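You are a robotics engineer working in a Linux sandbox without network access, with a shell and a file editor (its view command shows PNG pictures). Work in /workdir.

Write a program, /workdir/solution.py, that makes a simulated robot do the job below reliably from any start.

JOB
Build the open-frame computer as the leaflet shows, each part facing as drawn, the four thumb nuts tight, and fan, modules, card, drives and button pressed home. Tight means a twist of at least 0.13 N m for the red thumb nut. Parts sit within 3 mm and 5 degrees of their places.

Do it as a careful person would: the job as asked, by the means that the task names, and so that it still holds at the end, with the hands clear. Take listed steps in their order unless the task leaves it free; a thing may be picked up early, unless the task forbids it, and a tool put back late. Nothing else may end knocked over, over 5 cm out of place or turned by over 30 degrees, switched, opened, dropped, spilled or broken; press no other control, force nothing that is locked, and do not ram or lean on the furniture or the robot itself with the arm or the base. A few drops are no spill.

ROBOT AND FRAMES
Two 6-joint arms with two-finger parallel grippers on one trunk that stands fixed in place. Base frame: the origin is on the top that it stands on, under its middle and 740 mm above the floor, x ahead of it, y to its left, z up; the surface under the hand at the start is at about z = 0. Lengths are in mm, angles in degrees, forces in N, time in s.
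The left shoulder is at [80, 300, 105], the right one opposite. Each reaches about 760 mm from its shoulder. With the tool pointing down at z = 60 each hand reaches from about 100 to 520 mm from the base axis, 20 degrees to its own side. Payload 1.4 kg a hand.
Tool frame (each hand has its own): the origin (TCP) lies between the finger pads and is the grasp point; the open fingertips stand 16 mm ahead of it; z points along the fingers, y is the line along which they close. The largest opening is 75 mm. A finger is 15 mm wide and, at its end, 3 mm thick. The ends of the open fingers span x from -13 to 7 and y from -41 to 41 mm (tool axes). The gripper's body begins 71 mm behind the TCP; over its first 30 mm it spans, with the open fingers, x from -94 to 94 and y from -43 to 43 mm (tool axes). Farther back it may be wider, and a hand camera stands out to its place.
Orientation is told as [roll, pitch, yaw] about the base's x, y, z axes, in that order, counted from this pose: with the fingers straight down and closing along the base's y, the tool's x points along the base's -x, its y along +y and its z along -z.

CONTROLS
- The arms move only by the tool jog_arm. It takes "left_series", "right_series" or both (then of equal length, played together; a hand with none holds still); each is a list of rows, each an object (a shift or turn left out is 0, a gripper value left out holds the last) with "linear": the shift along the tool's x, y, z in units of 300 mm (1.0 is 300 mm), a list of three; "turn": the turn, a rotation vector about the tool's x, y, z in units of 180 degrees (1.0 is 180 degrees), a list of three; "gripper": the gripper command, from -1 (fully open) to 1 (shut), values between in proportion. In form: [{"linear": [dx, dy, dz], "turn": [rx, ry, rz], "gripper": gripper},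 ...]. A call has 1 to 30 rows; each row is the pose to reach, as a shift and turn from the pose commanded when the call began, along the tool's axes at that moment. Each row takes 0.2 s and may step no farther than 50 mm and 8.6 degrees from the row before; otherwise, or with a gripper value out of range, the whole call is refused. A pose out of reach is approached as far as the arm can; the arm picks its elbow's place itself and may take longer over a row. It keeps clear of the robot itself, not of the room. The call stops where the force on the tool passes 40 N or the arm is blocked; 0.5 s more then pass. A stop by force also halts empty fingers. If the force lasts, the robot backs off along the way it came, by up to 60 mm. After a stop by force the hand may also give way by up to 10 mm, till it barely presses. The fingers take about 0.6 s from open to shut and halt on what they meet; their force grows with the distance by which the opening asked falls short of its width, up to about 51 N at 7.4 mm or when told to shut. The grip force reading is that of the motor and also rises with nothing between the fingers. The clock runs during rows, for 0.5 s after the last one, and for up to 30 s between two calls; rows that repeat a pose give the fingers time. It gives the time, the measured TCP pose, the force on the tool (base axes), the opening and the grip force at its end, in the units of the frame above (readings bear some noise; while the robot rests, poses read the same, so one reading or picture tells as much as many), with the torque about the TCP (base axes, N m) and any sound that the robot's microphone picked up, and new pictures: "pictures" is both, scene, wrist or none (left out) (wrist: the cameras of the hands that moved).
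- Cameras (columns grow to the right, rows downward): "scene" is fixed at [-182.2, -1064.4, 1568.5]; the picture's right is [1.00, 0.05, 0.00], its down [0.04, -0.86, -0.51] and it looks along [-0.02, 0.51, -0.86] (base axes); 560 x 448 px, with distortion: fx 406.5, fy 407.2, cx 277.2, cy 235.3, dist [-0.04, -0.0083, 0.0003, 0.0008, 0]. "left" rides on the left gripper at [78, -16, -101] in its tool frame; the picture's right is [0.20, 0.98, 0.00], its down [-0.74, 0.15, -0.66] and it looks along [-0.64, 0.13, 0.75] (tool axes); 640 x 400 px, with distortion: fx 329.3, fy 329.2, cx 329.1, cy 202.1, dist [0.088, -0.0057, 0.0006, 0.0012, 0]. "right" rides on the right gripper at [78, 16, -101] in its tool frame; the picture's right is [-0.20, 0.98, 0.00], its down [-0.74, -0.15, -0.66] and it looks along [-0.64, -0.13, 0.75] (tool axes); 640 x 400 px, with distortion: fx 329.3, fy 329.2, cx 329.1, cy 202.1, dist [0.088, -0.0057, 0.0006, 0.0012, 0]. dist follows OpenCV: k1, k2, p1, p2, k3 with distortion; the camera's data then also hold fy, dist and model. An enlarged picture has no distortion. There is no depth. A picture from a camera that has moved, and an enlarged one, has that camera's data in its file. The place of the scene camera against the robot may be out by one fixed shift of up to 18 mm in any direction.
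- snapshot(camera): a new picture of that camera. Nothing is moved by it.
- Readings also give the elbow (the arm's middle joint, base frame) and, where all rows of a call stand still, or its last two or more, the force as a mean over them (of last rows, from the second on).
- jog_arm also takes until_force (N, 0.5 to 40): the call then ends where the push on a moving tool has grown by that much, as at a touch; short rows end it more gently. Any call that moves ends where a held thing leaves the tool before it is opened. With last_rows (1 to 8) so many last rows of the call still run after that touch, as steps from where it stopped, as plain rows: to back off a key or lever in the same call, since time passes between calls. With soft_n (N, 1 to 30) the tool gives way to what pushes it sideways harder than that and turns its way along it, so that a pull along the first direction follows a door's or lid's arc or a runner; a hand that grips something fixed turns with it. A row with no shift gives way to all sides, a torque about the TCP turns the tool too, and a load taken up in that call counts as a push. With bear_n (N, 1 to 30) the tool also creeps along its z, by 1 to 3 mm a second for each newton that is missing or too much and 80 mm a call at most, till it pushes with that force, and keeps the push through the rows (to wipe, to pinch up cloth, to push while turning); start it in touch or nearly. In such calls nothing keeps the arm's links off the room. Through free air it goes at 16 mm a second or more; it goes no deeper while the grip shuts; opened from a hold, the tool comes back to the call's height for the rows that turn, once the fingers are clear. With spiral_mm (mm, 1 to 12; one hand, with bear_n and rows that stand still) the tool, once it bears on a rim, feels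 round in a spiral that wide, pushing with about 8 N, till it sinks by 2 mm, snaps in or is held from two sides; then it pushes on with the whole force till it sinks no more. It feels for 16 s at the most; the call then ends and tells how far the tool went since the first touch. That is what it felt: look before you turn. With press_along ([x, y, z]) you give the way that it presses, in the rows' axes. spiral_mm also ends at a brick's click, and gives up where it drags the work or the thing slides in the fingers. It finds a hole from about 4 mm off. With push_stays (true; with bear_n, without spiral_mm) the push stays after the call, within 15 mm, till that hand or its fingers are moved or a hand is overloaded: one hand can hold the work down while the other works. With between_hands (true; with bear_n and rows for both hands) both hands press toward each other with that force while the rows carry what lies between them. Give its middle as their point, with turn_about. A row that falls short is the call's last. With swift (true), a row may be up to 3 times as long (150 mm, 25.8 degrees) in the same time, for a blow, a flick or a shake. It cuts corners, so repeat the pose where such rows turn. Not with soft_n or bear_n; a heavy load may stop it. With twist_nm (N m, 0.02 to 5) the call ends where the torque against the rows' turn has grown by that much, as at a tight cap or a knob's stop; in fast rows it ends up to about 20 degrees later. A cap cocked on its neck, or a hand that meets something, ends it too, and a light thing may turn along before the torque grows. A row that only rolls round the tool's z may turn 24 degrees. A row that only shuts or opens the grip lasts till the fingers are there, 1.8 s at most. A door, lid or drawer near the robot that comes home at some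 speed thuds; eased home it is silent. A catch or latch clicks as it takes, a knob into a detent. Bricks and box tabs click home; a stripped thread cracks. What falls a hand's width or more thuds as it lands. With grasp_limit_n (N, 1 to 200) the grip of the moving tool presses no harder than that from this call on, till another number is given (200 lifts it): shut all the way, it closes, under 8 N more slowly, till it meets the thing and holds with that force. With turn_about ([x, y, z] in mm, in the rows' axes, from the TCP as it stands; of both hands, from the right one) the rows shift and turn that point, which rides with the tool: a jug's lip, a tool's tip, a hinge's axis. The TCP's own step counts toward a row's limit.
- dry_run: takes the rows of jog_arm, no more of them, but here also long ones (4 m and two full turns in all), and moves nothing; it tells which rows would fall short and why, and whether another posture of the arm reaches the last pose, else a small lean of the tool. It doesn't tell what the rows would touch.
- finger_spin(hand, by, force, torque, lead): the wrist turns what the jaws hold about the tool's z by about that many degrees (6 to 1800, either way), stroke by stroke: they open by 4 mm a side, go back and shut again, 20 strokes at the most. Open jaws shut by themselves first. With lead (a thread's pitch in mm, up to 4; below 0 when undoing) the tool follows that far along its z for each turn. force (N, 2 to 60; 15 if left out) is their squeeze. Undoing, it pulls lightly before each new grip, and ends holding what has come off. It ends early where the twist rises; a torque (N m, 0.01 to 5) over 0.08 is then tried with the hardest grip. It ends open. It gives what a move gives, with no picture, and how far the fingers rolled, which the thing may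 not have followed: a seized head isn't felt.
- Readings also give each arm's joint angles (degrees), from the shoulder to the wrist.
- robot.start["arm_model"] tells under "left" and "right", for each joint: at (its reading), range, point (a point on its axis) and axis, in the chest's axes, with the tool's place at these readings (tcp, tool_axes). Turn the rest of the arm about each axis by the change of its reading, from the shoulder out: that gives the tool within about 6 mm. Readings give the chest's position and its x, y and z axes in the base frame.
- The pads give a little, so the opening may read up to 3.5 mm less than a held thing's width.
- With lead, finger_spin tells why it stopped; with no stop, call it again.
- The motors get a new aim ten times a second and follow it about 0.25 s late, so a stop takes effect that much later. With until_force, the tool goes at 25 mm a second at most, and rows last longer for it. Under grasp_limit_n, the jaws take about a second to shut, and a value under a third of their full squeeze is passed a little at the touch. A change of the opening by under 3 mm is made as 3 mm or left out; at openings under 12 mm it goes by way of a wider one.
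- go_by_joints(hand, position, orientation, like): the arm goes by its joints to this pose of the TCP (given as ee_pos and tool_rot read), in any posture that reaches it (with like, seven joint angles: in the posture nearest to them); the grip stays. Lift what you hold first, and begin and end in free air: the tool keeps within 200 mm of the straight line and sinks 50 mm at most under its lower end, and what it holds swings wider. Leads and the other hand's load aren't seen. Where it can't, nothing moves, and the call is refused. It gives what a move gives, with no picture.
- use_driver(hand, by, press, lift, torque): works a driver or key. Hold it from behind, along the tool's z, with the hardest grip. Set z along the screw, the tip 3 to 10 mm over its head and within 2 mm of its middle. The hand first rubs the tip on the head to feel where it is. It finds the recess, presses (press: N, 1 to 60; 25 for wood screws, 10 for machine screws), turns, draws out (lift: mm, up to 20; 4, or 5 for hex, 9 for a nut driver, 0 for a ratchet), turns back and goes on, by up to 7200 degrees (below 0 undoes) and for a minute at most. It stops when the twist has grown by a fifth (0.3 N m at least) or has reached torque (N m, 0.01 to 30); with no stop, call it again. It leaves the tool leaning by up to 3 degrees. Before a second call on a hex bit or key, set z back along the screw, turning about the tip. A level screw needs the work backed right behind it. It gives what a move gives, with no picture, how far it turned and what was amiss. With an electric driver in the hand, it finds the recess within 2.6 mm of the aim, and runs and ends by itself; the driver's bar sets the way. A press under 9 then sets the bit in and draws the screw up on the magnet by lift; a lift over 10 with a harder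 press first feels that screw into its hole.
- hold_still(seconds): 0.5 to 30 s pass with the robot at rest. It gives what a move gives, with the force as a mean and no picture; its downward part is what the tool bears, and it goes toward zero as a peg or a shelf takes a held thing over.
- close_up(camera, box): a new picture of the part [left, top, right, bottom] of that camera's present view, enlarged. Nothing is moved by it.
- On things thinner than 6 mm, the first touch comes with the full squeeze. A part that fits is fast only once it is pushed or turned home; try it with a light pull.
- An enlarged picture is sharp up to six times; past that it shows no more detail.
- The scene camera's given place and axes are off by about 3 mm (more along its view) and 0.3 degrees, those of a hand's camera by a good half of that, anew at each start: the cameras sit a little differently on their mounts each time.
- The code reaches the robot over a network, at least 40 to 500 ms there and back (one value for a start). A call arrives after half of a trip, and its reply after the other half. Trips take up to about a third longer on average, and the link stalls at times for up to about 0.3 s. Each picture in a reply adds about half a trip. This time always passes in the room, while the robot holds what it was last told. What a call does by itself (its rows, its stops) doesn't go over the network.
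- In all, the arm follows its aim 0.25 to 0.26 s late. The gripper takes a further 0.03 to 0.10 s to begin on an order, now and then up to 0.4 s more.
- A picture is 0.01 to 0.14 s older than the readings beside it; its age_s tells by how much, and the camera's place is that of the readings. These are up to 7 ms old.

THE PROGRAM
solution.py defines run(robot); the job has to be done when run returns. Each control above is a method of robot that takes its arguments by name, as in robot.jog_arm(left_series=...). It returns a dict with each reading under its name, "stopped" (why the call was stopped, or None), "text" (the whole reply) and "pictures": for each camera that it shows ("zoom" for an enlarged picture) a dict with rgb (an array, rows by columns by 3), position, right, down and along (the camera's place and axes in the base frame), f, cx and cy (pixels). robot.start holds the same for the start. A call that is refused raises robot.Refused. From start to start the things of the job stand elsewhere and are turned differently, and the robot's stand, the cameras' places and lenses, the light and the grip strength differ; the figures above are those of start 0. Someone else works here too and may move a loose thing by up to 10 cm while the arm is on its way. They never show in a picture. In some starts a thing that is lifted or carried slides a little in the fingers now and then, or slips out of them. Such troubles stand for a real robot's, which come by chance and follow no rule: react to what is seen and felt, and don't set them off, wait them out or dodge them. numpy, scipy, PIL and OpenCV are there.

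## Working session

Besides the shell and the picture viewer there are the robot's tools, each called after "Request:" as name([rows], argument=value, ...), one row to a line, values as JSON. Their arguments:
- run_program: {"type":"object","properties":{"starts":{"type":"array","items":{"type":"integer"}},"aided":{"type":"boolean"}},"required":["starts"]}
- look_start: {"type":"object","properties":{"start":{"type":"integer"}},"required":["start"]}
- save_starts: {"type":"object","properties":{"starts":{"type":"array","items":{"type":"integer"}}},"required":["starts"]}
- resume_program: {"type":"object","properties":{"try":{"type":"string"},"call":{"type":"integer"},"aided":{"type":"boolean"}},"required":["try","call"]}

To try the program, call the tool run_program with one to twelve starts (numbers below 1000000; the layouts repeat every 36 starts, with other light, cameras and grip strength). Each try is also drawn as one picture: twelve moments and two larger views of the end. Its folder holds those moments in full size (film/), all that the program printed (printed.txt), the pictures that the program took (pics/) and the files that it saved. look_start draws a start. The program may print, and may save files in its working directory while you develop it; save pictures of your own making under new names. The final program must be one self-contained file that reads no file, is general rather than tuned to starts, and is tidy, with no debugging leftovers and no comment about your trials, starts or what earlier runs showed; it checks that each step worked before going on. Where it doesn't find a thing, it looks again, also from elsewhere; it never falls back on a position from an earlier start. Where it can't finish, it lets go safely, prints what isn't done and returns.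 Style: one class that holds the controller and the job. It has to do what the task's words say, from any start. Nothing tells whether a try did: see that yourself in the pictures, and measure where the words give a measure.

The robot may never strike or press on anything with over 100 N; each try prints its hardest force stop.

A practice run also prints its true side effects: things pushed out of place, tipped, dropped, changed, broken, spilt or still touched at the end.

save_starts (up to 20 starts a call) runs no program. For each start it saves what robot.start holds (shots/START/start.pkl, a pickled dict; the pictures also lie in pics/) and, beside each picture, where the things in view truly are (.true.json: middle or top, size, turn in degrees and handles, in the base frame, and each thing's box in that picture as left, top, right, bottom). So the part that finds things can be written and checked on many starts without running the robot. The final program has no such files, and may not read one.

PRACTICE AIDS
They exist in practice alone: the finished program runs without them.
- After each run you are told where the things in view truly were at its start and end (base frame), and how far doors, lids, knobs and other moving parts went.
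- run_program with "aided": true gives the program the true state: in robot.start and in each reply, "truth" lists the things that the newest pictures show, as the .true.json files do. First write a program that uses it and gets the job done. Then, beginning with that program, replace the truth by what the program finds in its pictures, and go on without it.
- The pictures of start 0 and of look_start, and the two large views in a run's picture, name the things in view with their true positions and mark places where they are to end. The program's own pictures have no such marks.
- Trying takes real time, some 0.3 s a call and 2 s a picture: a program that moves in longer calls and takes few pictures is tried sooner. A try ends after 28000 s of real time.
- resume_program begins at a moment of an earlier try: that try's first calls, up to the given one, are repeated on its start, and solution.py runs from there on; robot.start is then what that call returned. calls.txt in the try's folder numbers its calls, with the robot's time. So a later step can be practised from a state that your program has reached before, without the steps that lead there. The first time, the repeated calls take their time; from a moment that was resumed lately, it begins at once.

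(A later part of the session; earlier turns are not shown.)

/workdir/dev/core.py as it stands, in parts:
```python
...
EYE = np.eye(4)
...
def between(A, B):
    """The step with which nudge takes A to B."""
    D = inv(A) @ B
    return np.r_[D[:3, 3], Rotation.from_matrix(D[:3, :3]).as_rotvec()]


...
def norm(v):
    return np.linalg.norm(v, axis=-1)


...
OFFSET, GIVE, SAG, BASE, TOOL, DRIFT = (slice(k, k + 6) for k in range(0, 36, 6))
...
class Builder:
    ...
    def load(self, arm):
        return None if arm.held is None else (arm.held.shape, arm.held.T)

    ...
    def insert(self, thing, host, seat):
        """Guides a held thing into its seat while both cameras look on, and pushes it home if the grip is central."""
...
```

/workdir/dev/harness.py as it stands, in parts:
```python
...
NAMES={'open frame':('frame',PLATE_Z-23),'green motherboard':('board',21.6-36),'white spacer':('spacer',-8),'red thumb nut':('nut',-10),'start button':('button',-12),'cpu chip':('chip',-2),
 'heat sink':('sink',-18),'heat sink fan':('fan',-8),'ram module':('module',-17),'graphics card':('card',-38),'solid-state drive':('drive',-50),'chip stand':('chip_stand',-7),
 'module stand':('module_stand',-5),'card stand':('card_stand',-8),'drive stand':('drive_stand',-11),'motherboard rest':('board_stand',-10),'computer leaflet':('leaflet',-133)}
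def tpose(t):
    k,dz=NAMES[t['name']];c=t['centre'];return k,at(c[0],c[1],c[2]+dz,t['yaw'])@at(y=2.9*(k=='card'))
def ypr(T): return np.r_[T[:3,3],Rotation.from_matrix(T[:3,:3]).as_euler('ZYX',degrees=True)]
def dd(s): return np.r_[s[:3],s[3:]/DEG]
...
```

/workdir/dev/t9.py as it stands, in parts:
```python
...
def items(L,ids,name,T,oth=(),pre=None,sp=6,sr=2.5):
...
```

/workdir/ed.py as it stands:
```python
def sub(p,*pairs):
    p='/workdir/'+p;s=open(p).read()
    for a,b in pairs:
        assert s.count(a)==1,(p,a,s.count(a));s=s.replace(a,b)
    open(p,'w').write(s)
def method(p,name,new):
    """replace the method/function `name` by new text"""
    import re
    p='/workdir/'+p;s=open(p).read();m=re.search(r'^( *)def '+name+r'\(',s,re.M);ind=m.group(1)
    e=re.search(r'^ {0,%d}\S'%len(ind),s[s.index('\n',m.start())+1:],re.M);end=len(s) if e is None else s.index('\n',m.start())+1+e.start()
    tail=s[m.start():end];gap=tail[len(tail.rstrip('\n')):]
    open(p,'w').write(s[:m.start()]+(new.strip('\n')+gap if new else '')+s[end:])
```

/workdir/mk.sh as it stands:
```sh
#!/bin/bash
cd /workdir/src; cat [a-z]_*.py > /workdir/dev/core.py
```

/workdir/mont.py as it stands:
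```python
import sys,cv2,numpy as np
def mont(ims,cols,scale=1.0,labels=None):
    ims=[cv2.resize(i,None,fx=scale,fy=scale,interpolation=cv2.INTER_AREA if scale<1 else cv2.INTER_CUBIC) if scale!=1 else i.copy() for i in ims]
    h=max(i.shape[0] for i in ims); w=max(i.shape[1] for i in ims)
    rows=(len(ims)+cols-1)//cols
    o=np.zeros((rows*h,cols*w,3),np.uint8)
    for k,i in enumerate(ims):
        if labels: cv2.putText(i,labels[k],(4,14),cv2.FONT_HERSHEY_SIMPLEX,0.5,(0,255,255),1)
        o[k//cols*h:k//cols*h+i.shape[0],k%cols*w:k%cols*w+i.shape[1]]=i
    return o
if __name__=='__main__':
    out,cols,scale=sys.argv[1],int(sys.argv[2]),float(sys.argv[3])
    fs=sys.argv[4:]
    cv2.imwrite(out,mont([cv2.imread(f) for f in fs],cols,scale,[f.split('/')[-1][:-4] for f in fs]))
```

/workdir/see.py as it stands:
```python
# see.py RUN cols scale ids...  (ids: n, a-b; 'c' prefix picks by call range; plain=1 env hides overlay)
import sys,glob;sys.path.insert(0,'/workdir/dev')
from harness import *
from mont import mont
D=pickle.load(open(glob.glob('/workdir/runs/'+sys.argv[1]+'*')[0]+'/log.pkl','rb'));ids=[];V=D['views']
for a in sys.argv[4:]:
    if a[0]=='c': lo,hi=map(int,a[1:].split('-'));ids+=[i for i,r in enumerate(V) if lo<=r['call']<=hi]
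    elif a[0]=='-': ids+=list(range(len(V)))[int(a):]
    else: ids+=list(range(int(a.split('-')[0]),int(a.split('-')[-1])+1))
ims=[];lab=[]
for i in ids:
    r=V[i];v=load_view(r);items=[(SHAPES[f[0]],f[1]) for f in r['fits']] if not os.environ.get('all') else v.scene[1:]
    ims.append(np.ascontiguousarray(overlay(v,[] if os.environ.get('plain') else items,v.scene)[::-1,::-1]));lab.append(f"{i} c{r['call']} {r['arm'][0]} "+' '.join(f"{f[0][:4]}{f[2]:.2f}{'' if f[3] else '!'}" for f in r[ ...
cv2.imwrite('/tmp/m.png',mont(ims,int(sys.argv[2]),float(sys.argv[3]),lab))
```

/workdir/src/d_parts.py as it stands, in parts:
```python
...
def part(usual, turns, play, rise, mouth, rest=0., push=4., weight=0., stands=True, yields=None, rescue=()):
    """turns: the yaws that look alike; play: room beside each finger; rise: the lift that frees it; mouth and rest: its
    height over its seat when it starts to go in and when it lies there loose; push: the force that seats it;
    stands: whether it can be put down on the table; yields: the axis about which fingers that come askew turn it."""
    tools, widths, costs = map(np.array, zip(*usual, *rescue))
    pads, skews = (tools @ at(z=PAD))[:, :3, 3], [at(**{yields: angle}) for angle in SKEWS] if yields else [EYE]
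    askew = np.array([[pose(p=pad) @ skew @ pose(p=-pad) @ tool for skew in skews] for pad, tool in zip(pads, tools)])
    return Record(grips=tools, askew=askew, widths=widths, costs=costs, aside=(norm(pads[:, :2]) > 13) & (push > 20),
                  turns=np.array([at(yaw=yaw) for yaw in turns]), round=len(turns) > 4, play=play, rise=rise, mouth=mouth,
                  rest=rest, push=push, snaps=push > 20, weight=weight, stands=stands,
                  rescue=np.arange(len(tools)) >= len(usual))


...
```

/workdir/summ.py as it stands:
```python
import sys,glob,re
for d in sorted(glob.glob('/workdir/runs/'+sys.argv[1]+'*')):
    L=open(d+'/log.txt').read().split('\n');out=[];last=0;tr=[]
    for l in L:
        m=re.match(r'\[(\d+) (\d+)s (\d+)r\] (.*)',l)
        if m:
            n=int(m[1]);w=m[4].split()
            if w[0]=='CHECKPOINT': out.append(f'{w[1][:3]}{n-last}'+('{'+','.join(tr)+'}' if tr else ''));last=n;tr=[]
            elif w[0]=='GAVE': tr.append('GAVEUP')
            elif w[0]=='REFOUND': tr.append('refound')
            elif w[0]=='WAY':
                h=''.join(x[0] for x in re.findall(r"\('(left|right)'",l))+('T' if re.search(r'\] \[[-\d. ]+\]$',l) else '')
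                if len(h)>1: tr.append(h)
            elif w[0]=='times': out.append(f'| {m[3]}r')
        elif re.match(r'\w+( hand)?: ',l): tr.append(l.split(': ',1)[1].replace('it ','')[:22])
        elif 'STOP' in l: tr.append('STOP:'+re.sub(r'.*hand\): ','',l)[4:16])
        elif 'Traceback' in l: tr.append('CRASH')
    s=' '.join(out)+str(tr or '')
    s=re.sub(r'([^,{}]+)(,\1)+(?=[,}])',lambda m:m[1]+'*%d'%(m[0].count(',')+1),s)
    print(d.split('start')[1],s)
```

```bash
cd /workdir; for s in 87 83 88 76 75; do echo == $s; tail -n 14 runs/048_start$s/log.txt | cut -c1-200 | grep -v "^ *\^"; break; done; python summ.py 048 | cut -c1-250
```

```text
== 87
       ~~~~~~~~~^^^^^
  File "/workdir/dev/harness.py", line 107, in install
    r=super().install(kind,host,seat);t=s.current;H=s.all_of(host)[0].T@seat
  File "/workdir/dev/core.py", line 2189, in install
    self.insert(self.bring(held or loose, host[0].T @ seat), host[0], seat)
                ~~~~~~~~~~^^^^^^^^^^^^^^^^^^^^^^^^^^^^^^^^^
  File "/workdir/dev/core.py", line 1917, in bring
    self.pick(way.holds[0][0], thing, way.holds[0][1])
    ~~~~~~~~~^^^^^^^^^^^^^^^^^^^^^^^^^^^^^^^^^^^^^^^^^
  File "/workdir/dev/core.py", line 1839, in pick
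    self.slide(arm, at(z=rest[2, 3]) @ level(rest) @ at(**{part.yields: slant}) @ inv(thing.T), 3, 0)
AttributeError: 'types.SimpleNamespace' object has no attribute 'yields'
[1910 3546s 2539r] times {'go_by_joints': 128, 'close_up': 185, 'jog_arm': 1121, 'dry_run': 32, 'snapshot': 105, 'route': 26, 'fit': 146}
75 sur146 spa56 spa57 spa51 spa56 boa66 nut158 nut143 chi48 sin44 nut170{is not where was seen} nut158 fan44 | 1643r['CRASH', "'types.SimpleNamespace"]
76 sur146 spa63 spa50 spa47 spa44 boa69 nut158 nut145 chi47 sin53 nut138{no way to it*2} nut153 fan91 | 1850r['CRASH', "'types.SimpleNamespace"]
77 sur146 spa86{the frame is not where} spa149{the frame is not where} spa49 spa200{is out of reach*12,GAVEUP} | 1183r
83 sur146 spa62 spa52 spa68 spa46 boa54 nut171 nut155 chi62 sin58 nut152 nut166{rT} fan108 | 1926r['CRASH', "'types.SimpleNamespace"]
87 sur333 spa67 spa52 spa63 spa114{is out of reach*5} boa92{STOP:held thing l,slipped out of the fin} nut352 nut155 chi59 sin110{is not where was seen} nut199 nut124 fan173 | 2539r['CRASH', "'types.SimpleNamespace"]
88 sur146 spa47 spa55 spa50 spa55 boa54 nut152 nut161 chi57 sin46 nut143 nut134 fan84 | 1816r['CRASH', "'types.SimpleNamespace"]
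```

```bash
cd /workdir && cut -c1-230 runs/048_start77/log.txt | grep -v "poised\|shut" | head -90
```

```text
[43 93s 113r] NO ROUTE left [-76.95 -15.35  17.04  72.57   2.09  78.4 ] [-102.35  -17.01   17.86   73.93   -0.38   81.81]
[109 235s 274r] NO ROUTE right [ 78.35 -20.13  19.87  74.13  -0.52 -76.92] [108.46 -21.18  20.29  74.96  -1.65 -76.  ]
[146 323s 380r] CHECKPOINT survey
[146 323s 411r] WAY spacer [ 137. -526.   42.] 1.0 [('right', 305, [0, 0, 11, -15, 0, 0])] 
[177 393s 470r]   settled spacer [ 1.3   1.18 35.86 -0.29 -0.24 -3.02] F [0.4, -0.3, 0.8] w 11.7 v44
[180 397s 475r]   dipped spacer [-1.38 -1.54 23.11 -2.44  2.07 -2.97] F [-1.2, -0.2, 0.9] w 11.7 v46
[185 407s 481r]   down spacer [-0.46 -4.29 -5.98 -1.04 -0.18  0.25] F [-0.5, -0.3, -0.7] w 11.7 v48
spacer: the frame is not where it was seen
[192 421s 495r] WAY spacer [228. -99.   1.] 2.8 [('right', 305, [0, 0, 11, -15, 0, 0])] 
[214 460s 530r]   settled spacer [ 1.53  1.27 37.55 -0.08 -0.35 -2.79] F [-0.1, -0.2, -1.1] w 11.7 v60
[217 465s 535r]   dipped spacer [-1.73 -1.51 22.42 -2.51  2.38 -2.73] F [-1.7, 0.0, -0.1] w 11.7 v62
[222 475s 541r]   down spacer [-1.75 -1.51 -6.56 -0.58  0.46  0.31] F [0.9, 0.6, 0.1] w 11.7 v64
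[226 481s 545r]   released spacer [-3.02 -0.98 -7.27 -0.05  0.13  0.24] F [-0.2, 0.6, -0.7] w 19.8 v66
[232 495s 552r] DONE spacer est [ 0.58 -0.66 -0.34  0.33  0.51  0.02] true [array([   5.82,    8.78,  -15.26, -177.48])] False
[232 495s 552r] CHECKPOINT spacer
[232 495s 559r] WAY spacer [ 168. -175.   33.] 1.1 [('right', 110, [0, 0, 11, 120, 0, 0])] 
[276 580s 616r]   settled spacer [-1.53 -1.13 36.97 -0.09  0.15 -1.72] F [-0.3, -0.5, -0.3] w 11.1 v85
[279 584s 620r]   dipped spacer [ 1.39  0.39 22.99  1.55 -2.6  -1.67] F [-2.2, -0.9, 1.1] w 11.1 v87
[285 595s 626r]   down spacer [ 2.02 -3.22  5.41 -0.74 -0.27  0.31] F [0.5, 0.2, 9.5] w 11.1 v89
spacer: the frame is not where it was seen
[300 626s 652r] WAY spacer [ 331. -314.  136.] 2.8 [('right', 110, [0, 0, 11, 120, 0, 0])] 
[335 684s 687r]   settled spacer [-1.49 -0.67 36.87  0.07  0.04 -2.57] F [0.2, -0.9, 1.0] w 11.1 v107
[338 687s 690r]   dipped spacer [ 2.41  0.32 21.96  2.   -2.77 -2.46] F [-1.8, 0.3, 0.6] w 11.1 v109
[344 697s 695r]   down spacer [ 2.5  -1.96  0.67 -0.37 -0.43  0.17] F [-1.2, -2.3, 7.8] w 11.1 v111
[368 732s 723r]   settled spacer [-1.32 -0.35 35.27  0.06  0.22 -0.78] F [0.9, 0.4, 0.4] w 11.1 v123
[371 734s 726r]   dipped spacer [ 2.22  1.16 20.82  1.82 -2.52 -0.72] F [-1.4, 0.3, -0.5] w 11.1 v125
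[377 745s 732r]   down spacer [ 1.77 -1.76  0.23 -0.23 -0.38  0.  ] F [-1.1, -1.2, 6.3] w 11.1 v127
[381 752s 736r]   released spacer [ 1.81 -1.57  0.29 -0.02 -0.34 -0.  ] F [0.3, -0.2, -0.1] w 20.1 v129
[381 752s 736r] DONE spacer est [ 1.81 -1.57  0.29 -0.02 -0.34 -0.  ] true [array([   2.56,   11.66,   -0.9 , -113.65])] False
[381 752s 736r] CHECKPOINT spacer
[381 752s 741r] WAY spacer [ 469. -496.   37.] 1.3 [('right', 252, [0, 0, 11, -75, -10, 0])] 
[418 824s 788r]   settled spacer [ 1.19 -0.41 31.36 -0.45 -0.19 -2.66] F [0.5, 0.7, -0.4] w 11.7 v142
[421 828s 792r]   dipped spacer [-1.13  0.84 17.45  0.89  1.7  -2.71] F [-2.2, -1.5, 0.0] w 11.7 v144
[426 837s 798r]   down spacer [-1.35  1.47 -0.34  0.24  0.11  0.1 ] F [2.0, 0.6, 7.7] w 11.7 v146
[430 842s 801r]   released spacer [-1.16  1.52 -0.36  0.27  0.16  0.1 ] F [-0.3, 0.6, 0.9] w 19.8 v148
[430 842s 801r] DONE spacer est [-1.16  1.52 -0.36  0.27  0.16  0.1 ] true [array([  3.01,   7.8 ,  -1.39, 134.57])] False
[430 842s 801r] CHECKPOINT spacer
[430 842s 819r] WAY spacer [  64. -328.   36.] inf [('left', 0, [0, 0, 14, 0, -60, 0])] 
spacer: it is out of reach
  KEY 438 left hand out of reach, approached as far as the arm can row 5 (row 5: the arm would meet the other arm; short by 4.0 mm and 1.0 degrees)
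  # 438 left hand out of reach, approached as far as the arm can: row 5 (row 5: the arm would meet the other arm; short by 4.0 mm and 1.0 degrees)
[444 888s 841r] NO ROUTE right [-112.5    -2.07   29.06   50.84  -42.91  -54.7 ] [131.01 -27.63  24.34  74.67  26.88 -76.77]
[445 893s 847r] NO ROUTE left [-66.28  30.55 -22.9   69.07 -48.54 -84.51] [-129.47   36.3     9.33  -36.8    50.95  -80.06]
[489 977s 885r] NO ROUTE left [-64.48  -6.44   7.86  73.42  -0.09  46.29] [-89.78  -8.92   9.48  73.42  -1.16  49.17]
[493 985s 887r] NO ROUTE left [-64.51  -6.5    7.87  73.33  -0.1   46.24] [-100.31   -7.99    7.67   74.4    -4.64   -8.32]
[502 1000s 906r] WAY spacer [  63. -328.   26.] inf [('left', 0, [0, 0, 14, 0, -60, 0])] 
spacer: it is out of reach
[513 1030s 928r] WAY spacer [  63. -329.  -98.] inf [('left', 0, [0, 0, 14, 0, -60, 0])] 
spacer: it is out of reach
[524 1056s 954r] WAY spacer [  63. -330.  -20.] inf [('left', 0, [0, 0, 14, 0, -60, 0])] 
spacer: it is out of reach
[535 1086s 980r] WAY spacer [  63. -329. -145.] inf [('left', 0, [0, 0, 14, 0, -60, 0])] 
spacer: it is out of reach
[550 1124s 1014r] WAY spacer [  63. -329.  142.] inf [('left', 0, [0, 0, 14, 0, -60, 0])] 
spacer: it is out of reach
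[561 1153s 1044r] WAY spacer [  62. -330.  -45.] inf [('left', 0, [0, 0, 14, 0, -60, 0])] 
spacer: it is out of reach
[577 1194s 1076r] WAY spacer [  63. -331.  137.] inf [('left', 0, [0, 0, 14, 0, -60, 0])] 
spacer: it is out of reach
[590 1227s 1099r] WAY spacer [  62. -331.  163.] inf [('left', 0, [0, 0, 14, 0, -60, 0])] 
spacer: it is out of reach
[604 1264s 1124r] WAY spacer [  62. -331.   45.] inf [('left', 0, [0, 0, 14, 0, -60, 0])] 
spacer: it is out of reach
[617 1296s 1149r] WAY spacer [  63. -330.   38.] inf [('left', 0, [0, 0, 14, 0, -60, 0])] 
spacer: it is out of reach
[630 1330s 1174r] WAY spacer [  62. -331. -130.] inf [('left', 0, [0, 0, 14, 0, -60, 0])] 
spacer: it is out of reach
[630 1330s 1175r] GAVE UP spacer est  true [] False
[630 1330s 1175r] CHECKPOINT spacer
[637 1361s 1183r] times {'go_by_joints': 66, 'close_up': 85, 'jog_arm': 254, 'dry_run': 18, 'snapshot': 62, 'route': 24, 'fit': 120}
```

```bash
cd /workdir && python - <<'E'
from ed import *
sub('src/d_parts.py',("weight=weight, stands=stands,\n","weight=weight, stands=stands, yields=yields,\n"))
E
./mk.sh; python see.py 048_start77 3 0.75 41 42 43 44 48 50 2>&1 | tail -3
```

```text
(no output)
```

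View /tmp/m.png

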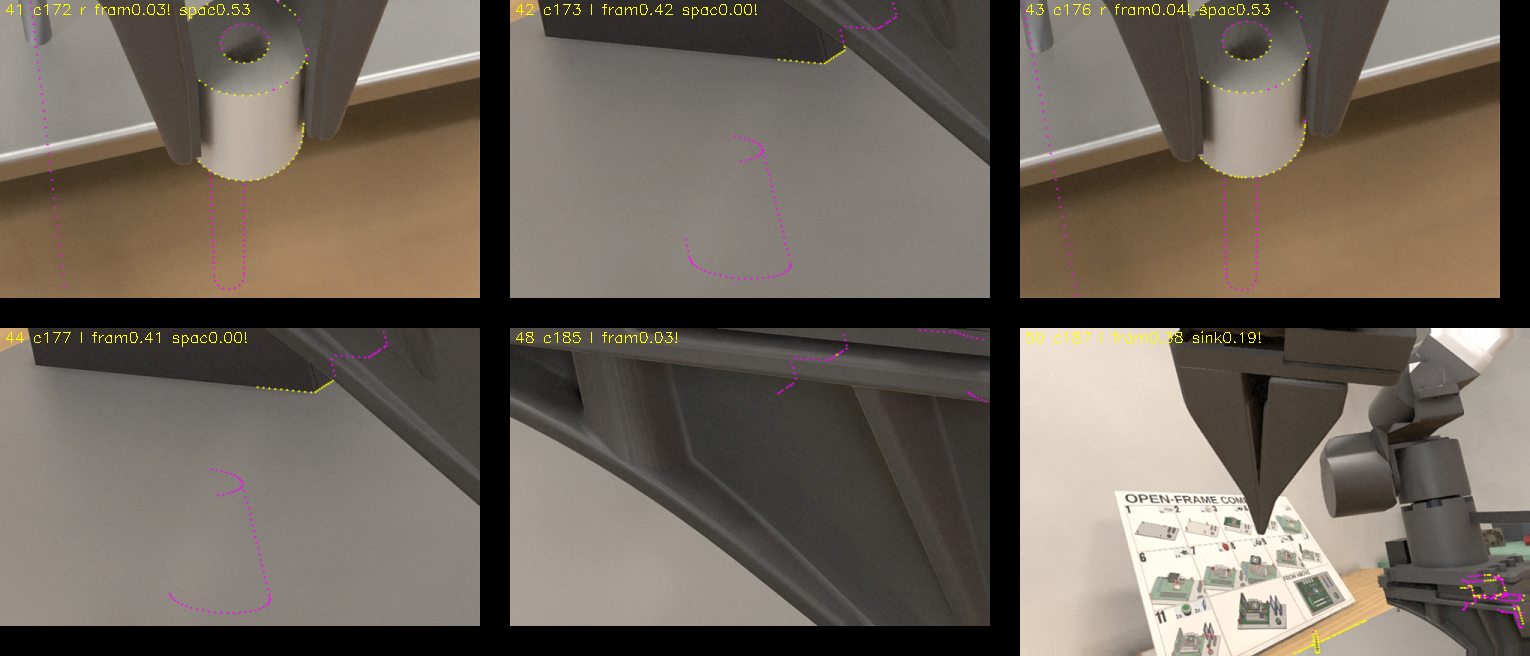

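View /workdir/runs/048_start77/film.png

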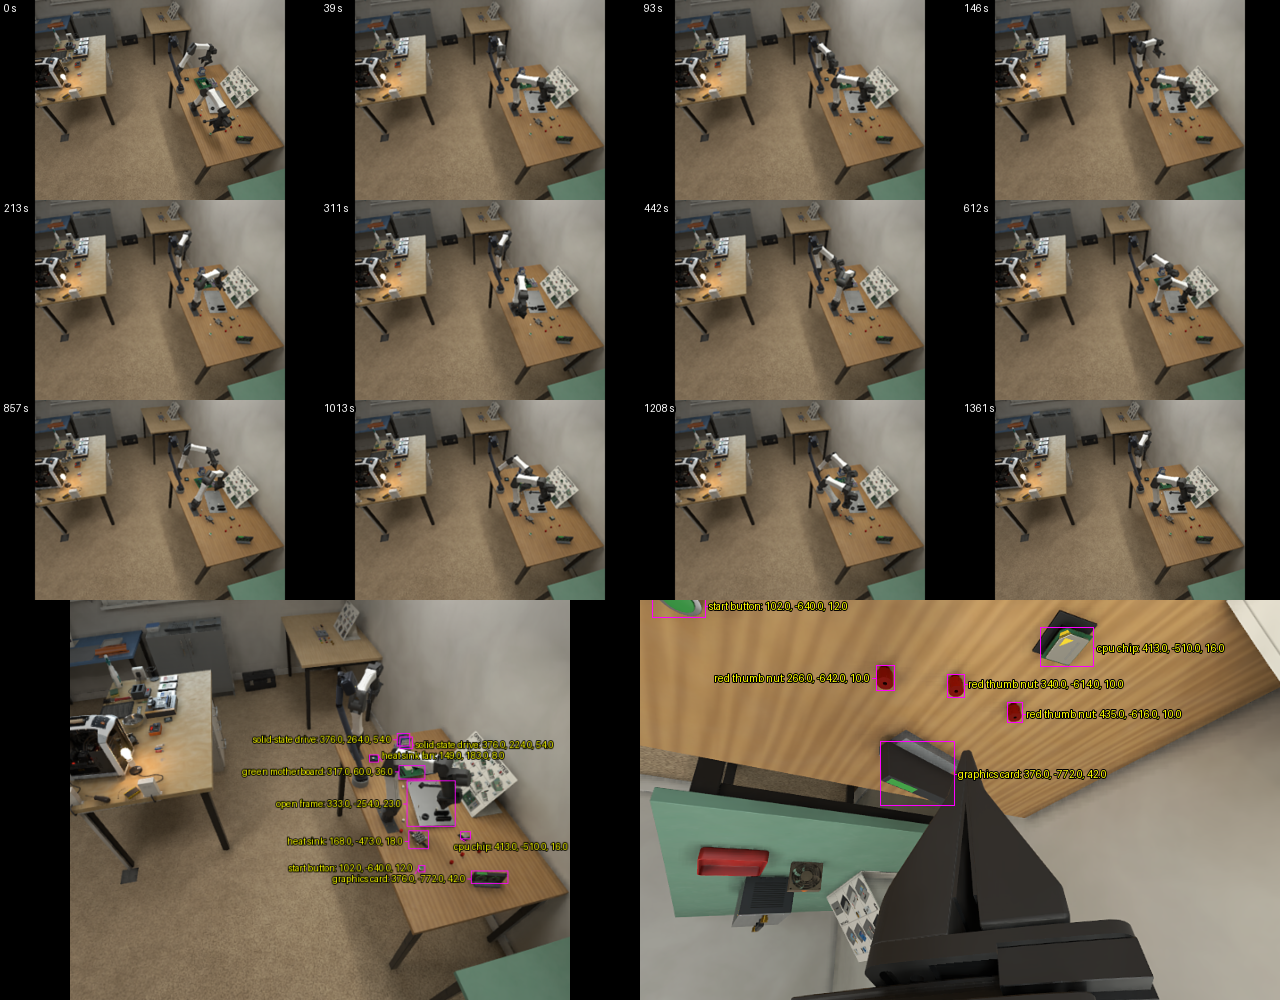

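```bash
cd /workdir && cat > fr.py <<'E'
import sys,pickle,glob
sys.path.insert(0,'dev')
from harness import *
run=glob.glob('runs/'+sys.argv[1]+'*')[0];lo,hi=map(int,sys.argv[2:4]);kind=(sys.argv+['frame'])[4]
d=pickle.load(open(run+'/log.pkl','rb'));V=d['views'] if isinstance(d,dict) else d[0]
for i in range(lo,min(hi,len(V))):
    v=V[i];F=[ypr(T).round(1) for k,T in v['things'] if k==kind];tr=[t['centre']+[t['yaw']] for t in v['truth'] or [] if NAMES.get(t['name'],[0])[0]==kind]
    print(i,v['call'],v['arm'][0],int(v['f']),F[:1],tr[:1],' '.join(f"{k[:4]}{s:.2f}{'' if g else '!'}" for k,M,s,g,p in v['fits']))
E
python fr.py 048_start77 0 62 | cut -c1-210
```

```text
0 2 l 698 [] [[333.0, -254.0, 23.0, -101.0]] 
1 9 r 694 [] [[333.0, -254.0, 23.0, -101.0]] 
2 18 l 370 [] [[333.0, -254.0, 23.0, -101.0]] 
3 22 l 370 [] [[333.0, -254.0, 23.0, -101.0]] driv0.89
4 26 l 370 [] [[333.0, -254.0, 23.0, -101.0]] driv0.85 driv0.77
5 30 l 370 [] [[333.0, -254.0, 23.0, -101.0]] boar0.57 driv0.74 driv0.84
6 34 l 370 [] [[333.0, -254.0, 23.0, -101.0]] boar0.69 driv0.83 driv0.64
7 38 l 370 [] [[333.0, -254.0, 23.0, -101.0]] fram0.68 boar0.61 modu0.78 sink0.39 sink0.40 nut0.57 nut0.49 nut0.66 spac0.63
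8 42 l 370 [array([ 259.5, -247.2,   16.1, -108.2,    0.1,   -0. ])] [[333.0, -254.0, 23.0, -101.0]] fram0.67 sink0.51 nut0.64 nut0.69 nut0.75 nut0.71 spac0.73 spac0.73 spac0.66
9 48 l 370 [array([ 253.4, -248.9,   16.1, -107.2,    0.1,    0. ])] [[333.0, -254.0, 23.0, -101.0]] fram0.71 driv0.70 driv0.64 fan0.67 spac0.77 spac0.69 spac0.67
10 52 l 370 [array([ 252. , -251.9,   15.7, -107.1,    0.1,    0. ])] [[333.0, -254.0, 23.0, -101.0]] boar0.67 modu0.84 modu0.72 fan0.69
11 56 l 370 [array([ 257.2, -250.8,   15.6, -106. ,   -0. ,    0.2])] [[333.0, -254.0, 23.0, -101.0]] boar0.65 driv0.52 modu0.82 modu0.83
12 60 l 370 [array([ 258.6, -251.3,   15.5, -105.7,   -0. ,    0.2])] [[333.0, -254.0, 23.0, -101.0]] driv0.69 driv0.85
13 64 l 370 [array([ 258.9, -251.8,   15.4, -105.6,   -0. ,    0.1])] [[333.0, -254.0, 23.0, -101.0]] 
14 68 l 370 [array([ 258.9, -251.8,   15.4, -105.6,   -0. ,    0.1])] [[333.0, -254.0, 23.0, -101.0]] 
15 72 l 370 [array([ 258.9, -251.8,   15.4, -105.6,   -0. ,    0.1])] [[333.0, -254.0, 23.0, -101.0]] 
16 76 l 370 [array([ 258.9, -251.8,   15.4, -105.6,   -0. ,    0.1])] [[333.0, -254.0, 23.0, -101.0]] 
17 84 r 370 [array([ 258.9, -251.8,   15.4, -105.6,   -0. ,    0.1])] [[333.0, -254.0, 23.0, -101.0]] sink0.46 chip0.41 nut0.57 spac0.70
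18 88 r 370 [array([ 258.9, -251.8,   15.4, -105.6,   -0. ,    0.1])] [[333.0, -254.0, 23.0, -101.0]] fram0.72 card0.71 sink0.50 nut0.57 spac0.78
19 92 r 370 [array([ 264.2, -254.7,   15.5, -104.6,   -0.1,    0.1])] [[333.0, -254.0, 23.0, -101.0]] fram0.73 chip0.51 nut0.61 nut0.59 spac0.75
20 96 r 370 [array([ 264.2, -254.7,   15.5, -104.6,   -0.1,    0.1])] [[333.0, -254.0, 23.0, -101.0]] fram0.77
21 100 r 370 [array([ 264.3, -254.7,   15.5, -104.6,   -0.1,    0.1])] [[333.0, -254.0, 23.0, -101.0]] 
22 104 r 370 [array([ 264.3, -254.7,   15.5, -104.6,   -0.1,    0.1])] [[333.0, -254.0, 23.0, -101.0]] boar0.59 driv0.79 driv0.72 modu0.78 modu0.78 spac0.65
23 108 r 370 [array([ 264. , -254.7,   15.6, -104.6,   -0.1,    0.1])] [[333.0, -254.0, 23.0, -101.0]] fan0.52
24 114 r 370 [array([ 264.1, -254.7,   15.6, -104.7,   -0.1,    0.1])] [[333.0, -254.0, 23.0, -101.0]] driv0.68 driv0.84 driv0.53 driv0.56 fan0.49 spac0.68
25 118 r 370 [array([ 263.9, -254.7,   15.6, -104.7,   -0.1,    0.1])] [[333.0, -254.0, 23.0, -101.0]] fram0.70 boar0.64 modu0.73 modu0.73 spac0.75
26 122 r 370 [array([ 264.1, -254.8,   15.6, -104.7,   -0.2,    0.2])] [[333.0, -254.0, 23.0, -101.0]] fram0.67 modu0.82 modu0.80 sink0.47 spac0.76
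27 126 r 370 [array([ 263.1, -254.9,   15.7, -104.9,   -0.2,    0.2])] [[333.0, -254.0, 23.0, -101.0]] fram0.75 sink0.46 spac0.74
28 130 r 370 [array([ 263.2, -255.1,   15.7, -104.9,   -0.2,    0.2])] [[333.0, -254.0, 23.0, -101.0]] fram0.77 sink0.44 chip0.49 butt0.54 nut0.60 nut0.81 spac0.74 spac0.75
29 134 r 370 [array([ 264.8, -254.7,   15.6, -104.6,   -0.2,    0.2])] [[333.0, -254.0, 23.0, -101.0]] card0.67 sink0.58 nut0.65 nut0.65 nut0.62 spac0.74
30 138 r 370 [array([ 264.8, -254.6,   15.6, -104.5,   -0.2,    0.2])] [[333.0, -254.0, 23.0, -101.0]] butt0.60 nut0.65 spac0.69
31 142 r 370 [array([ 264.9, -254.7,   15.6, -104.5,   -0.2,    0.2])] [[333.0, -254.0, 23.0, -101.0]] nut0.70
32 151 r 370 [array([ 265.1, -254.8,   15.6, -104.5,   -0.2,    0.2])] [[333.0, -254.0, 23.0, -101.0]] fram0.06! sink0.05! card0.63 nut0.67 nut0.83 spac0.82
33 152 r 1546 [array([ 265.1, -254.8,   15.6, -104.5,   -0.2,    0.2])] [[333.0, -254.0, 23.0, -101.0]] spac0.86
34 154 r 1808 [array([ 265.1, -254.8,   15.6, -104.5,   -0.2,    0.2])] [[333.0, -254.0, 23.0, -101.0]] spac0.81
35 156 r 1622 [array([ 265.1, -254.8,   15.6, -104.5,   -0.2,    0.2])] [[333.0, -254.0, 23.0, -101.0]] spac0.79
36 159 r 1625 [array([ 265.1, -254.8,   15.6, -104.5,   -0.2,    0.2])] [[333.0, -254.0, 23.0, -101.0]] spac0.50
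37 167 r 370 [array([ 265.2, -254.8,   15.6, -104.5,   -0.2,    0.2])] [[333.0, -254.0, 23.0, -101.0]] fram0.05! boar0.10! modu0.37 modu0.36 modu0.47 chip0.35! chip0.37 nut0.75 spac0.54 spac0.17!
38 168 l 370 [array([ 265.6, -255.5,   15.6, -104.7,   -0.2,    0.2])] [[333.0, -254.0, 23.0, -101.0]] fram0.44 card0.12! sink0.14! spac0.16!
39 169 r 1144 [array([ 265.6, -255.5,   15.6, -104.7,   -0.2,    0.2])] [[333.0, -254.0, 23.0, -101.0]] fram0.04! spac0.55
40 170 l 1731 [array([ 265.5, -255.5,   15.6, -104.7,   -0.2,    0.2])] [[333.0, -254.0, 23.0, -101.0]] fram0.57 spac0.10!
41 172 r 1722 [array([ 265.5, -255.5,   15.6, -104.7,   -0.2,    0.2])] [[333.0, -254.0, 23.0, -101.0]] fram0.03! spac0.53
42 173 l 1996 [array([ 265.5, -255.5,   15.6, -104.7,   -0.2,    0.2])] [[333.0, -254.0, 23.0, -101.0]] fram0.42 spac0.00!
43 176 r 1719 [array([ 265.5, -255.5,   15.6, -104.7,   -0.2,    0.2])] [[333.0, -254.0, 23.0, -101.0]] fram0.04! spac0.53
44 177 l 1996 [array([ 265.5, -255.5,   15.6, -104.7,   -0.2,    0.2])] [[333.0, -254.0, 23.0, -101.0]] fram0.41 spac0.00!
45 179 r 1668 [array([ 265.5, -255.5,   15.6, -104.7,   -0.2,    0.2])] [[333.0, -254.0, 23.0, -101.0]] fram0.02! spac0.55
46 180 l 1998 [array([ 265.5, -255.5,   15.6, -104.7,   -0.2,    0.2])] [[333.0, -254.0, 23.0, -101.0]] fram0.02! spac0.00!
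47 184 r 1529 [array([ 265.5, -255.5,   15.6, -104.7,   -0.2,    0.2])] [[333.0, -254.0, 23.0, -101.0]] fram0.12! spac0.54
48 185 l 1996 [array([ 265.5, -255.5,   15.6, -104.7,   -0.2,    0.2])] [[333.0, -254.0, 23.0, -101.0]] fram0.03!
49 186 r 370 [array([ 265.5, -255.5,   15.6, -104.7,   -0.2,    0.2])] [[333.0, -254.0, 23.0, -101.0]] fram0.05! boar0.06! modu0.17! spac0.59 spac0.17!
50 187 l 370 [array([ 265.5, -255.8,   15.5, -104.7,   -0.2,    0.2])] [[333.0, -254.0, 23.0, -101.0]] fram0.38 sink0.19!
51 188 r 985 [array([ 265.5, -255.8,   15.5, -104.7,   -0.2,    0.2])] [[333.0, -254.0, 23.0, -101.0]] fram0.05! spac0.55
52 189 l 1689 [array([ 265.5, -255.8,   15.5, -104.7,   -0.2,    0.2])] [[333.0, -254.0, 23.0, -101.0]] fram0.11!
53 202 r 370 [array([ 265.5, -255.8,   15.6, -104.7,   -0.2,    0.2])] [[333.0, -254.0, 23.0, -101.0]] fram0.10! boar0.23! modu0.39 modu0.42 modu0.51 chip0.29! chip0.42 nut0.85 spac0.55 spac0.77
54 203 l 370 [array([ 265.4, -257. ,   15.7, -104.5,   -0.1,    0.2])] [[333.0, -254.0, 23.0, -101.0]] fram0.59 boar0.71 driv0.01! driv0.35! fan0.00! spac0.13!
55 204 r 1141 [array([ 265.4, -257. ,   15.7, -104.5,   -0.1,    0.2])] [[333.0, -254.0, 23.0, -101.0]] fram0.04! spac0.54
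56 205 l 1741 [array([ 265.7, -257.2,   15.7, -104.5,   -0.1,    0.2])] [[333.0, -254.0, 23.0, -101.0]] fram0.73 spac0.09!
57 207 r 1731 [array([ 265.7, -257.2,   15.7, -104.5,   -0.1,    0.2])] [[333.0, -254.0, 23.0, -101.0]] fram0.02! spac0.54
58 208 l 1991 [array([ 265.7, -257.1,   15.7, -104.5,   -0.1,    0.2])] [[333.0, -254.0, 23.0, -101.0]] fram0.62 spac0.00!
59 213 r 1724 [array([ 265.7, -257.1,   15.7, -104.5,   -0.1,    0.2])] [[333.0, -254.0, 23.0, -101.0]] fram0.03! spac0.53
60 214 l 1994 [array([ 265.7, -257.1,   15.7, -104.6,   -0.1,    0.2])] [[333.0, -254.0, 23.0, -101.0]] fram0.63 spac0.00!
61 216 r 1667 [array([ 265.7, -257.1,   15.7, -104.6,   -0.1,    0.2])] [[333.0, -254.0, 23.0, -101.0]] fram0.01! spac0.55
```

```bash
cd /workdir && cat > ck.py <<'E'
import sys,pickle,glob
sys.path.insert(0,'dev')
from harness import *
run=glob.glob('runs/'+sys.argv[1]+'*')[0]
d=pickle.load(open(f'{run}/ck_{sys.argv[2]}.pkl','rb'));L=pickle.load(open(run+'/log.pkl','rb'));V=L['views']
tr={}
for v in V:
    if v['call']<=int(sys.argv[2]):
        for t in v['truth'] or []:
            if t['name'] in NAMES: k,T=tpose(t);tr[(k,round(T[0,3]),round(T[1,3]))]=T
for a in d['arms']: print(a.name,'off',a.errors[OFFSET],'give',a.errors[GIVE],'sag',a.errors[SAG],'\n  base',dd(a.errors[BASE]),'tool',dd(a.errors[TOOL]),'mount',dd(between(a.told_mount,a.mount)))
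if len(sys.argv)<4:
  for t in d['things']:
    c=[T for (k,_,_),T in tr.items() if k==t.kind];T=min(c,key=lambda T:norm(T[:2,3]-t.T[:2,3])) if c else EYE
    print(t.kind,ypr(t.T)[:4].round(),'err',(ypr(t.T)-ypr(T))[:4].round())
E
python ck.py 048_start77 146; python ck.py 048_start75 146 x;python see.py 048_start77 3 0.75 3 4 5 6 7 8 2>&1 | tail -3
```

```text
left off [-2.5   0.33  0.51  1.62 -0.86 -3.28] give [-0.38 -0.07 -0.08 -0.13 -0.15 -0.14] sag [ 0.   -0.06  0.07  0.26  0.03 -0.03] 
  base [-32.07  17.14  -3.08  -0.24  -1.48  -0.25] tool [ 0.87 -0.72  0.19 -0.04  0.01  0.09] mount [-2.3   0.13  4.11 -0.05  0.02  0.13]
right off [-0.13  0.79 -0.48  0.39 -1.15  2.33] give [-0.38 -0.07 -0.05 -0.13 -0.14 -0.16] sag [ 0.    0.03 -0.08 -0.23  0.03 -0.05] 
  base [-14.41  11.5   -0.73  -0.05  -0.79   0.22] tool [-0.44  0.45  0.19 -0.09  0.13 -0.03] mount [-0.21  0.42 -0.92 -0.02 -0.01  0.06]
board [266.  60.  23. -92.] err [-51.  -0.   1.  -3.]
drive [334. 220.   4. -93.] err [-42.  -4.   0.  -3.]
frame [ 265. -255.   16. -105.] err [-68.  -1.  -0.  -4.]
module [427.  43.   6. -92.] err [-8. -2.  2. -2.]
nut [ 251. -633.   -1.   97.] err [-15.   9.  -1. 163.]
nut [  18. -397.   -0.   85.] err [-79.   9.  -0.  42.]
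spacer [  63. -331.    0.   36.] err [-73.  10.   0. 182.]
sink [ 226. -516.   -1.  111.] err [-15.  10.  -1. 180.]
spacer [ 137. -526.   -0.   42.] err [-15.  10.  -0. -76.]
card [ 365. -763.    5. -107.] err [-14.  10.   1.   0.]
chip [ 400. -500.   14.  -79.] err [-13.  10.   0.   0.]
nut [ 423. -607.   -0.   84.] err [-12.   9.  -0.  67.]
spacer [ 468. -493.    0.   37.] err [-13.  10.   0.  31.]
drive [376. 266.   4. -90.] err [0. 2. 0. 0.]
fan [146. 191.  -0. -14.] err [-3.  8. -0. -1.]
module [468.  43.   4. -92.] err [-5. -2. -0. -2.]
spacer [ 165. -173.    0.   33.] err [-12.   5.   0.  -1.]
button [  87. -630.    0.  143.] err [-15.  10.   0. 290.]
nut [  83. -395.    0.   83.] err [-14.  11.   0.  40.]
leaflet [ 613. -202.    0.  -93.] err [-11.  -4.   0.  -1.]
board_stand [266.  60.   0. -92.] err [-51.  -0.   0.  -3.]
card_stand [ 364. -764.    0. -107.] err [-15.  10.   0.   0.]
chip_stand [ 400. -500.    0.  -79.] err [-13.  10.   0.   0.]
drive_stand [376. 246.   0. -90.] err [0. 2. 0. 0.]
module_stand [450.  44.   0. -92.] err [-4. -1.  0. -2.]
left off [-0.22  0.91 -0.6  -2.43  0.37  0.82] give [-0.36 -0.06 -0.05 -0.14 -0.16 -0.15] sag [ 0.   -0.01 -0.04 -0.17  0.05 -0.14] 
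  base [-0.85 -1.45 -1.32  0.15 -1.2   0.01] tool [ 1.27  0.07  0.12  0.02 -0.08 -0.01] mount [ 1.84  0.63  0.21 -0.03  0.03  0.03]
right off [ 0.32  0.16 -1.19  1.28 -1.84 -2.84] give [-0.35 -0.06 -0.06 -0.11 -0.16 -0.16] sag [ 0.   -0.1  -0.02 -0.02  0.01 -0.04] 
  base [11.19  2.5  -2.57 -0.03 -0.05 -0.01] tool [ 0.04  0.45 -0.08 -0.13 -0.03 -0.06] mount [ 0.13  0.8  -1.3  -0.03 -0.02  0.1 ]
```

View /tmp/m.png

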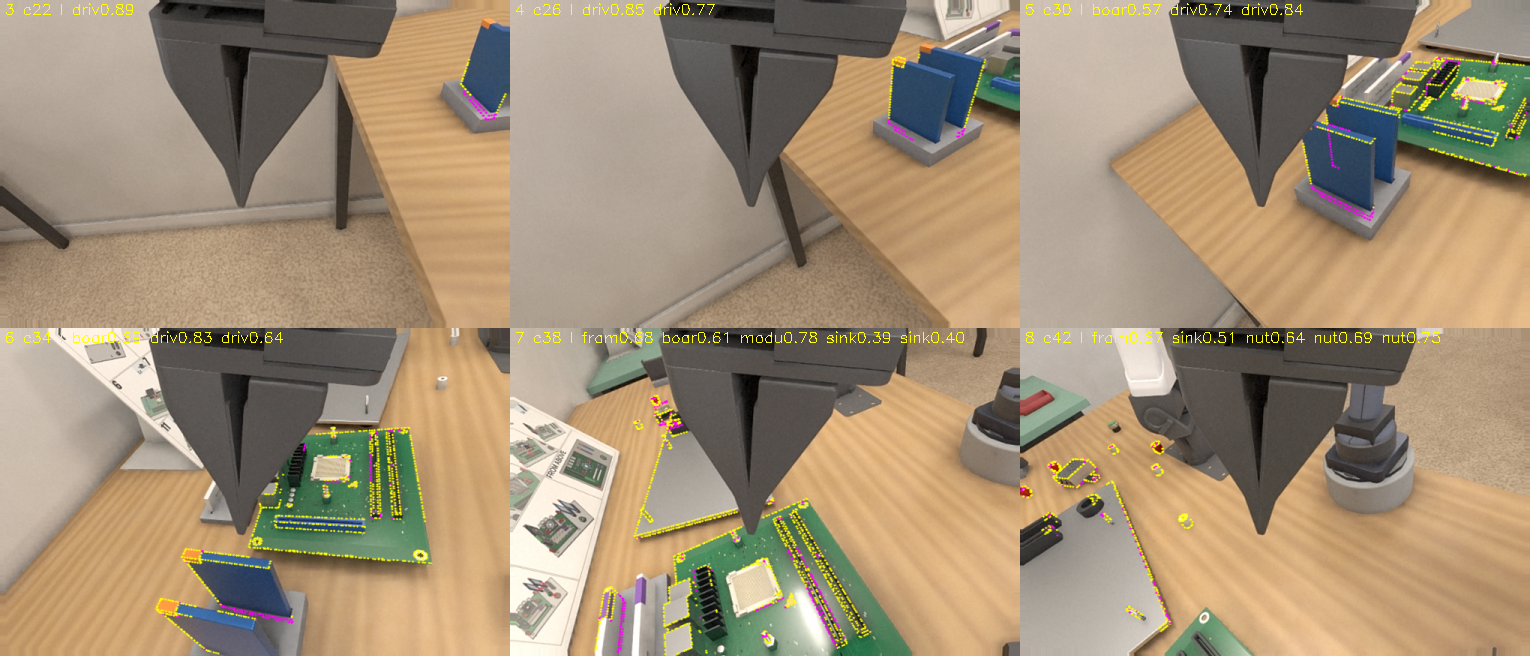

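```bash
cd /workdir && cat dev/off.py | head -60; ls dev | tr '\n' ' '; sed -n 1,40p dev/seektest.py
```

```text
import sys;sys.path.insert(0,'/workdir/dev')
from harness import *
import glob
def offline(run,n):
    s=Dev.__new__(Dev);d=pickle.load(open(glob.glob(f'/workdir/runs/{run}*')[0]+f'/ck_{n}.pkl','rb'));s.__dict__.update(d)
    for t in s.things: t.shape=SHAPES[t.kind]
    s.say=print;s.tm={};s.holds=[];return s
def gd(kind,k): return ypr(PARTS[kind].grips[k]@at(z=PAD)@DOWN).round().astype(int).tolist()
P.json __pycache__ base.py calib.py core.py droptest.py fallback_044.py final_solution.py harness.py keep.py leaflets.json models.py off.py plot.py rect.py rough.py seektest.py stub.py t1.py t2.py t3.py t4.py t5.py t6.py t7.py t8.py t9.py vis.py import sys;sys.path.insert(0,'/workdir/dev')
from off import *
def setup(run,n):
    s=offline(run,n);D=pickle.load(open(glob.glob(f'/workdir/runs/{run}*')[0]+'/log.pkl','rb'));s.note=lambda *a:None
    for t in s.things: t.shape=SHAPES[t.kind]
    return s,D,glob.glob(f'/workdir/runs/{run}*')[0]
def view_of(s,D,dr,i):
    r=dict(D['views'][i],dir=dr);v=load_view(r);arm=s.arms[r['arm']=='right'];arm.read=r['read'];arm.cmd=r['cmd'];v.arm=arm
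    v.grippers=[gripper_shape(r['width'] if a is arm else r['other'][0]) for a in s.arms];return v,r
def attempt(s,v,kind,patterns=None,show=4):
    import copy
    keep=(list(s.things),s.cov.copy(),[a.errors.copy() for a in s.arms],[t.T.copy() for t in s.things]);t0=time.time()
    log=[];ex=s.examine
    def examine(view,one,place,turn=EYE):
        f=Dev.examine(s,view,one,place,turn);log.append((round(float(f.merit),2),round(float(one.agreement),2),'R' if one.raised else '-',ypr(one.T@place).round().astype(int).tolist()));return f
    s.examine=examine;s.confirm=lambda t:True
    s.seek(v,kind,patterns or DELIVERED+LEFT_OVER);new=[t for t in s.things if not any(t is o for o in keep[0])]
    out=[ypr(t.T).round(1) for t in new]
    s.things,s.cov=keep[0],keep[1]
    for a,e in zip(s.arms,keep[2]): a.errors=e
    for t,T in zip(s.things,keep[3]): t.T=T
    del s.examine
    return out,sorted(log[:len(log)-len(new)],key=lambda e:(-e[0],-e[1]))[:show],time.time()-t0
```

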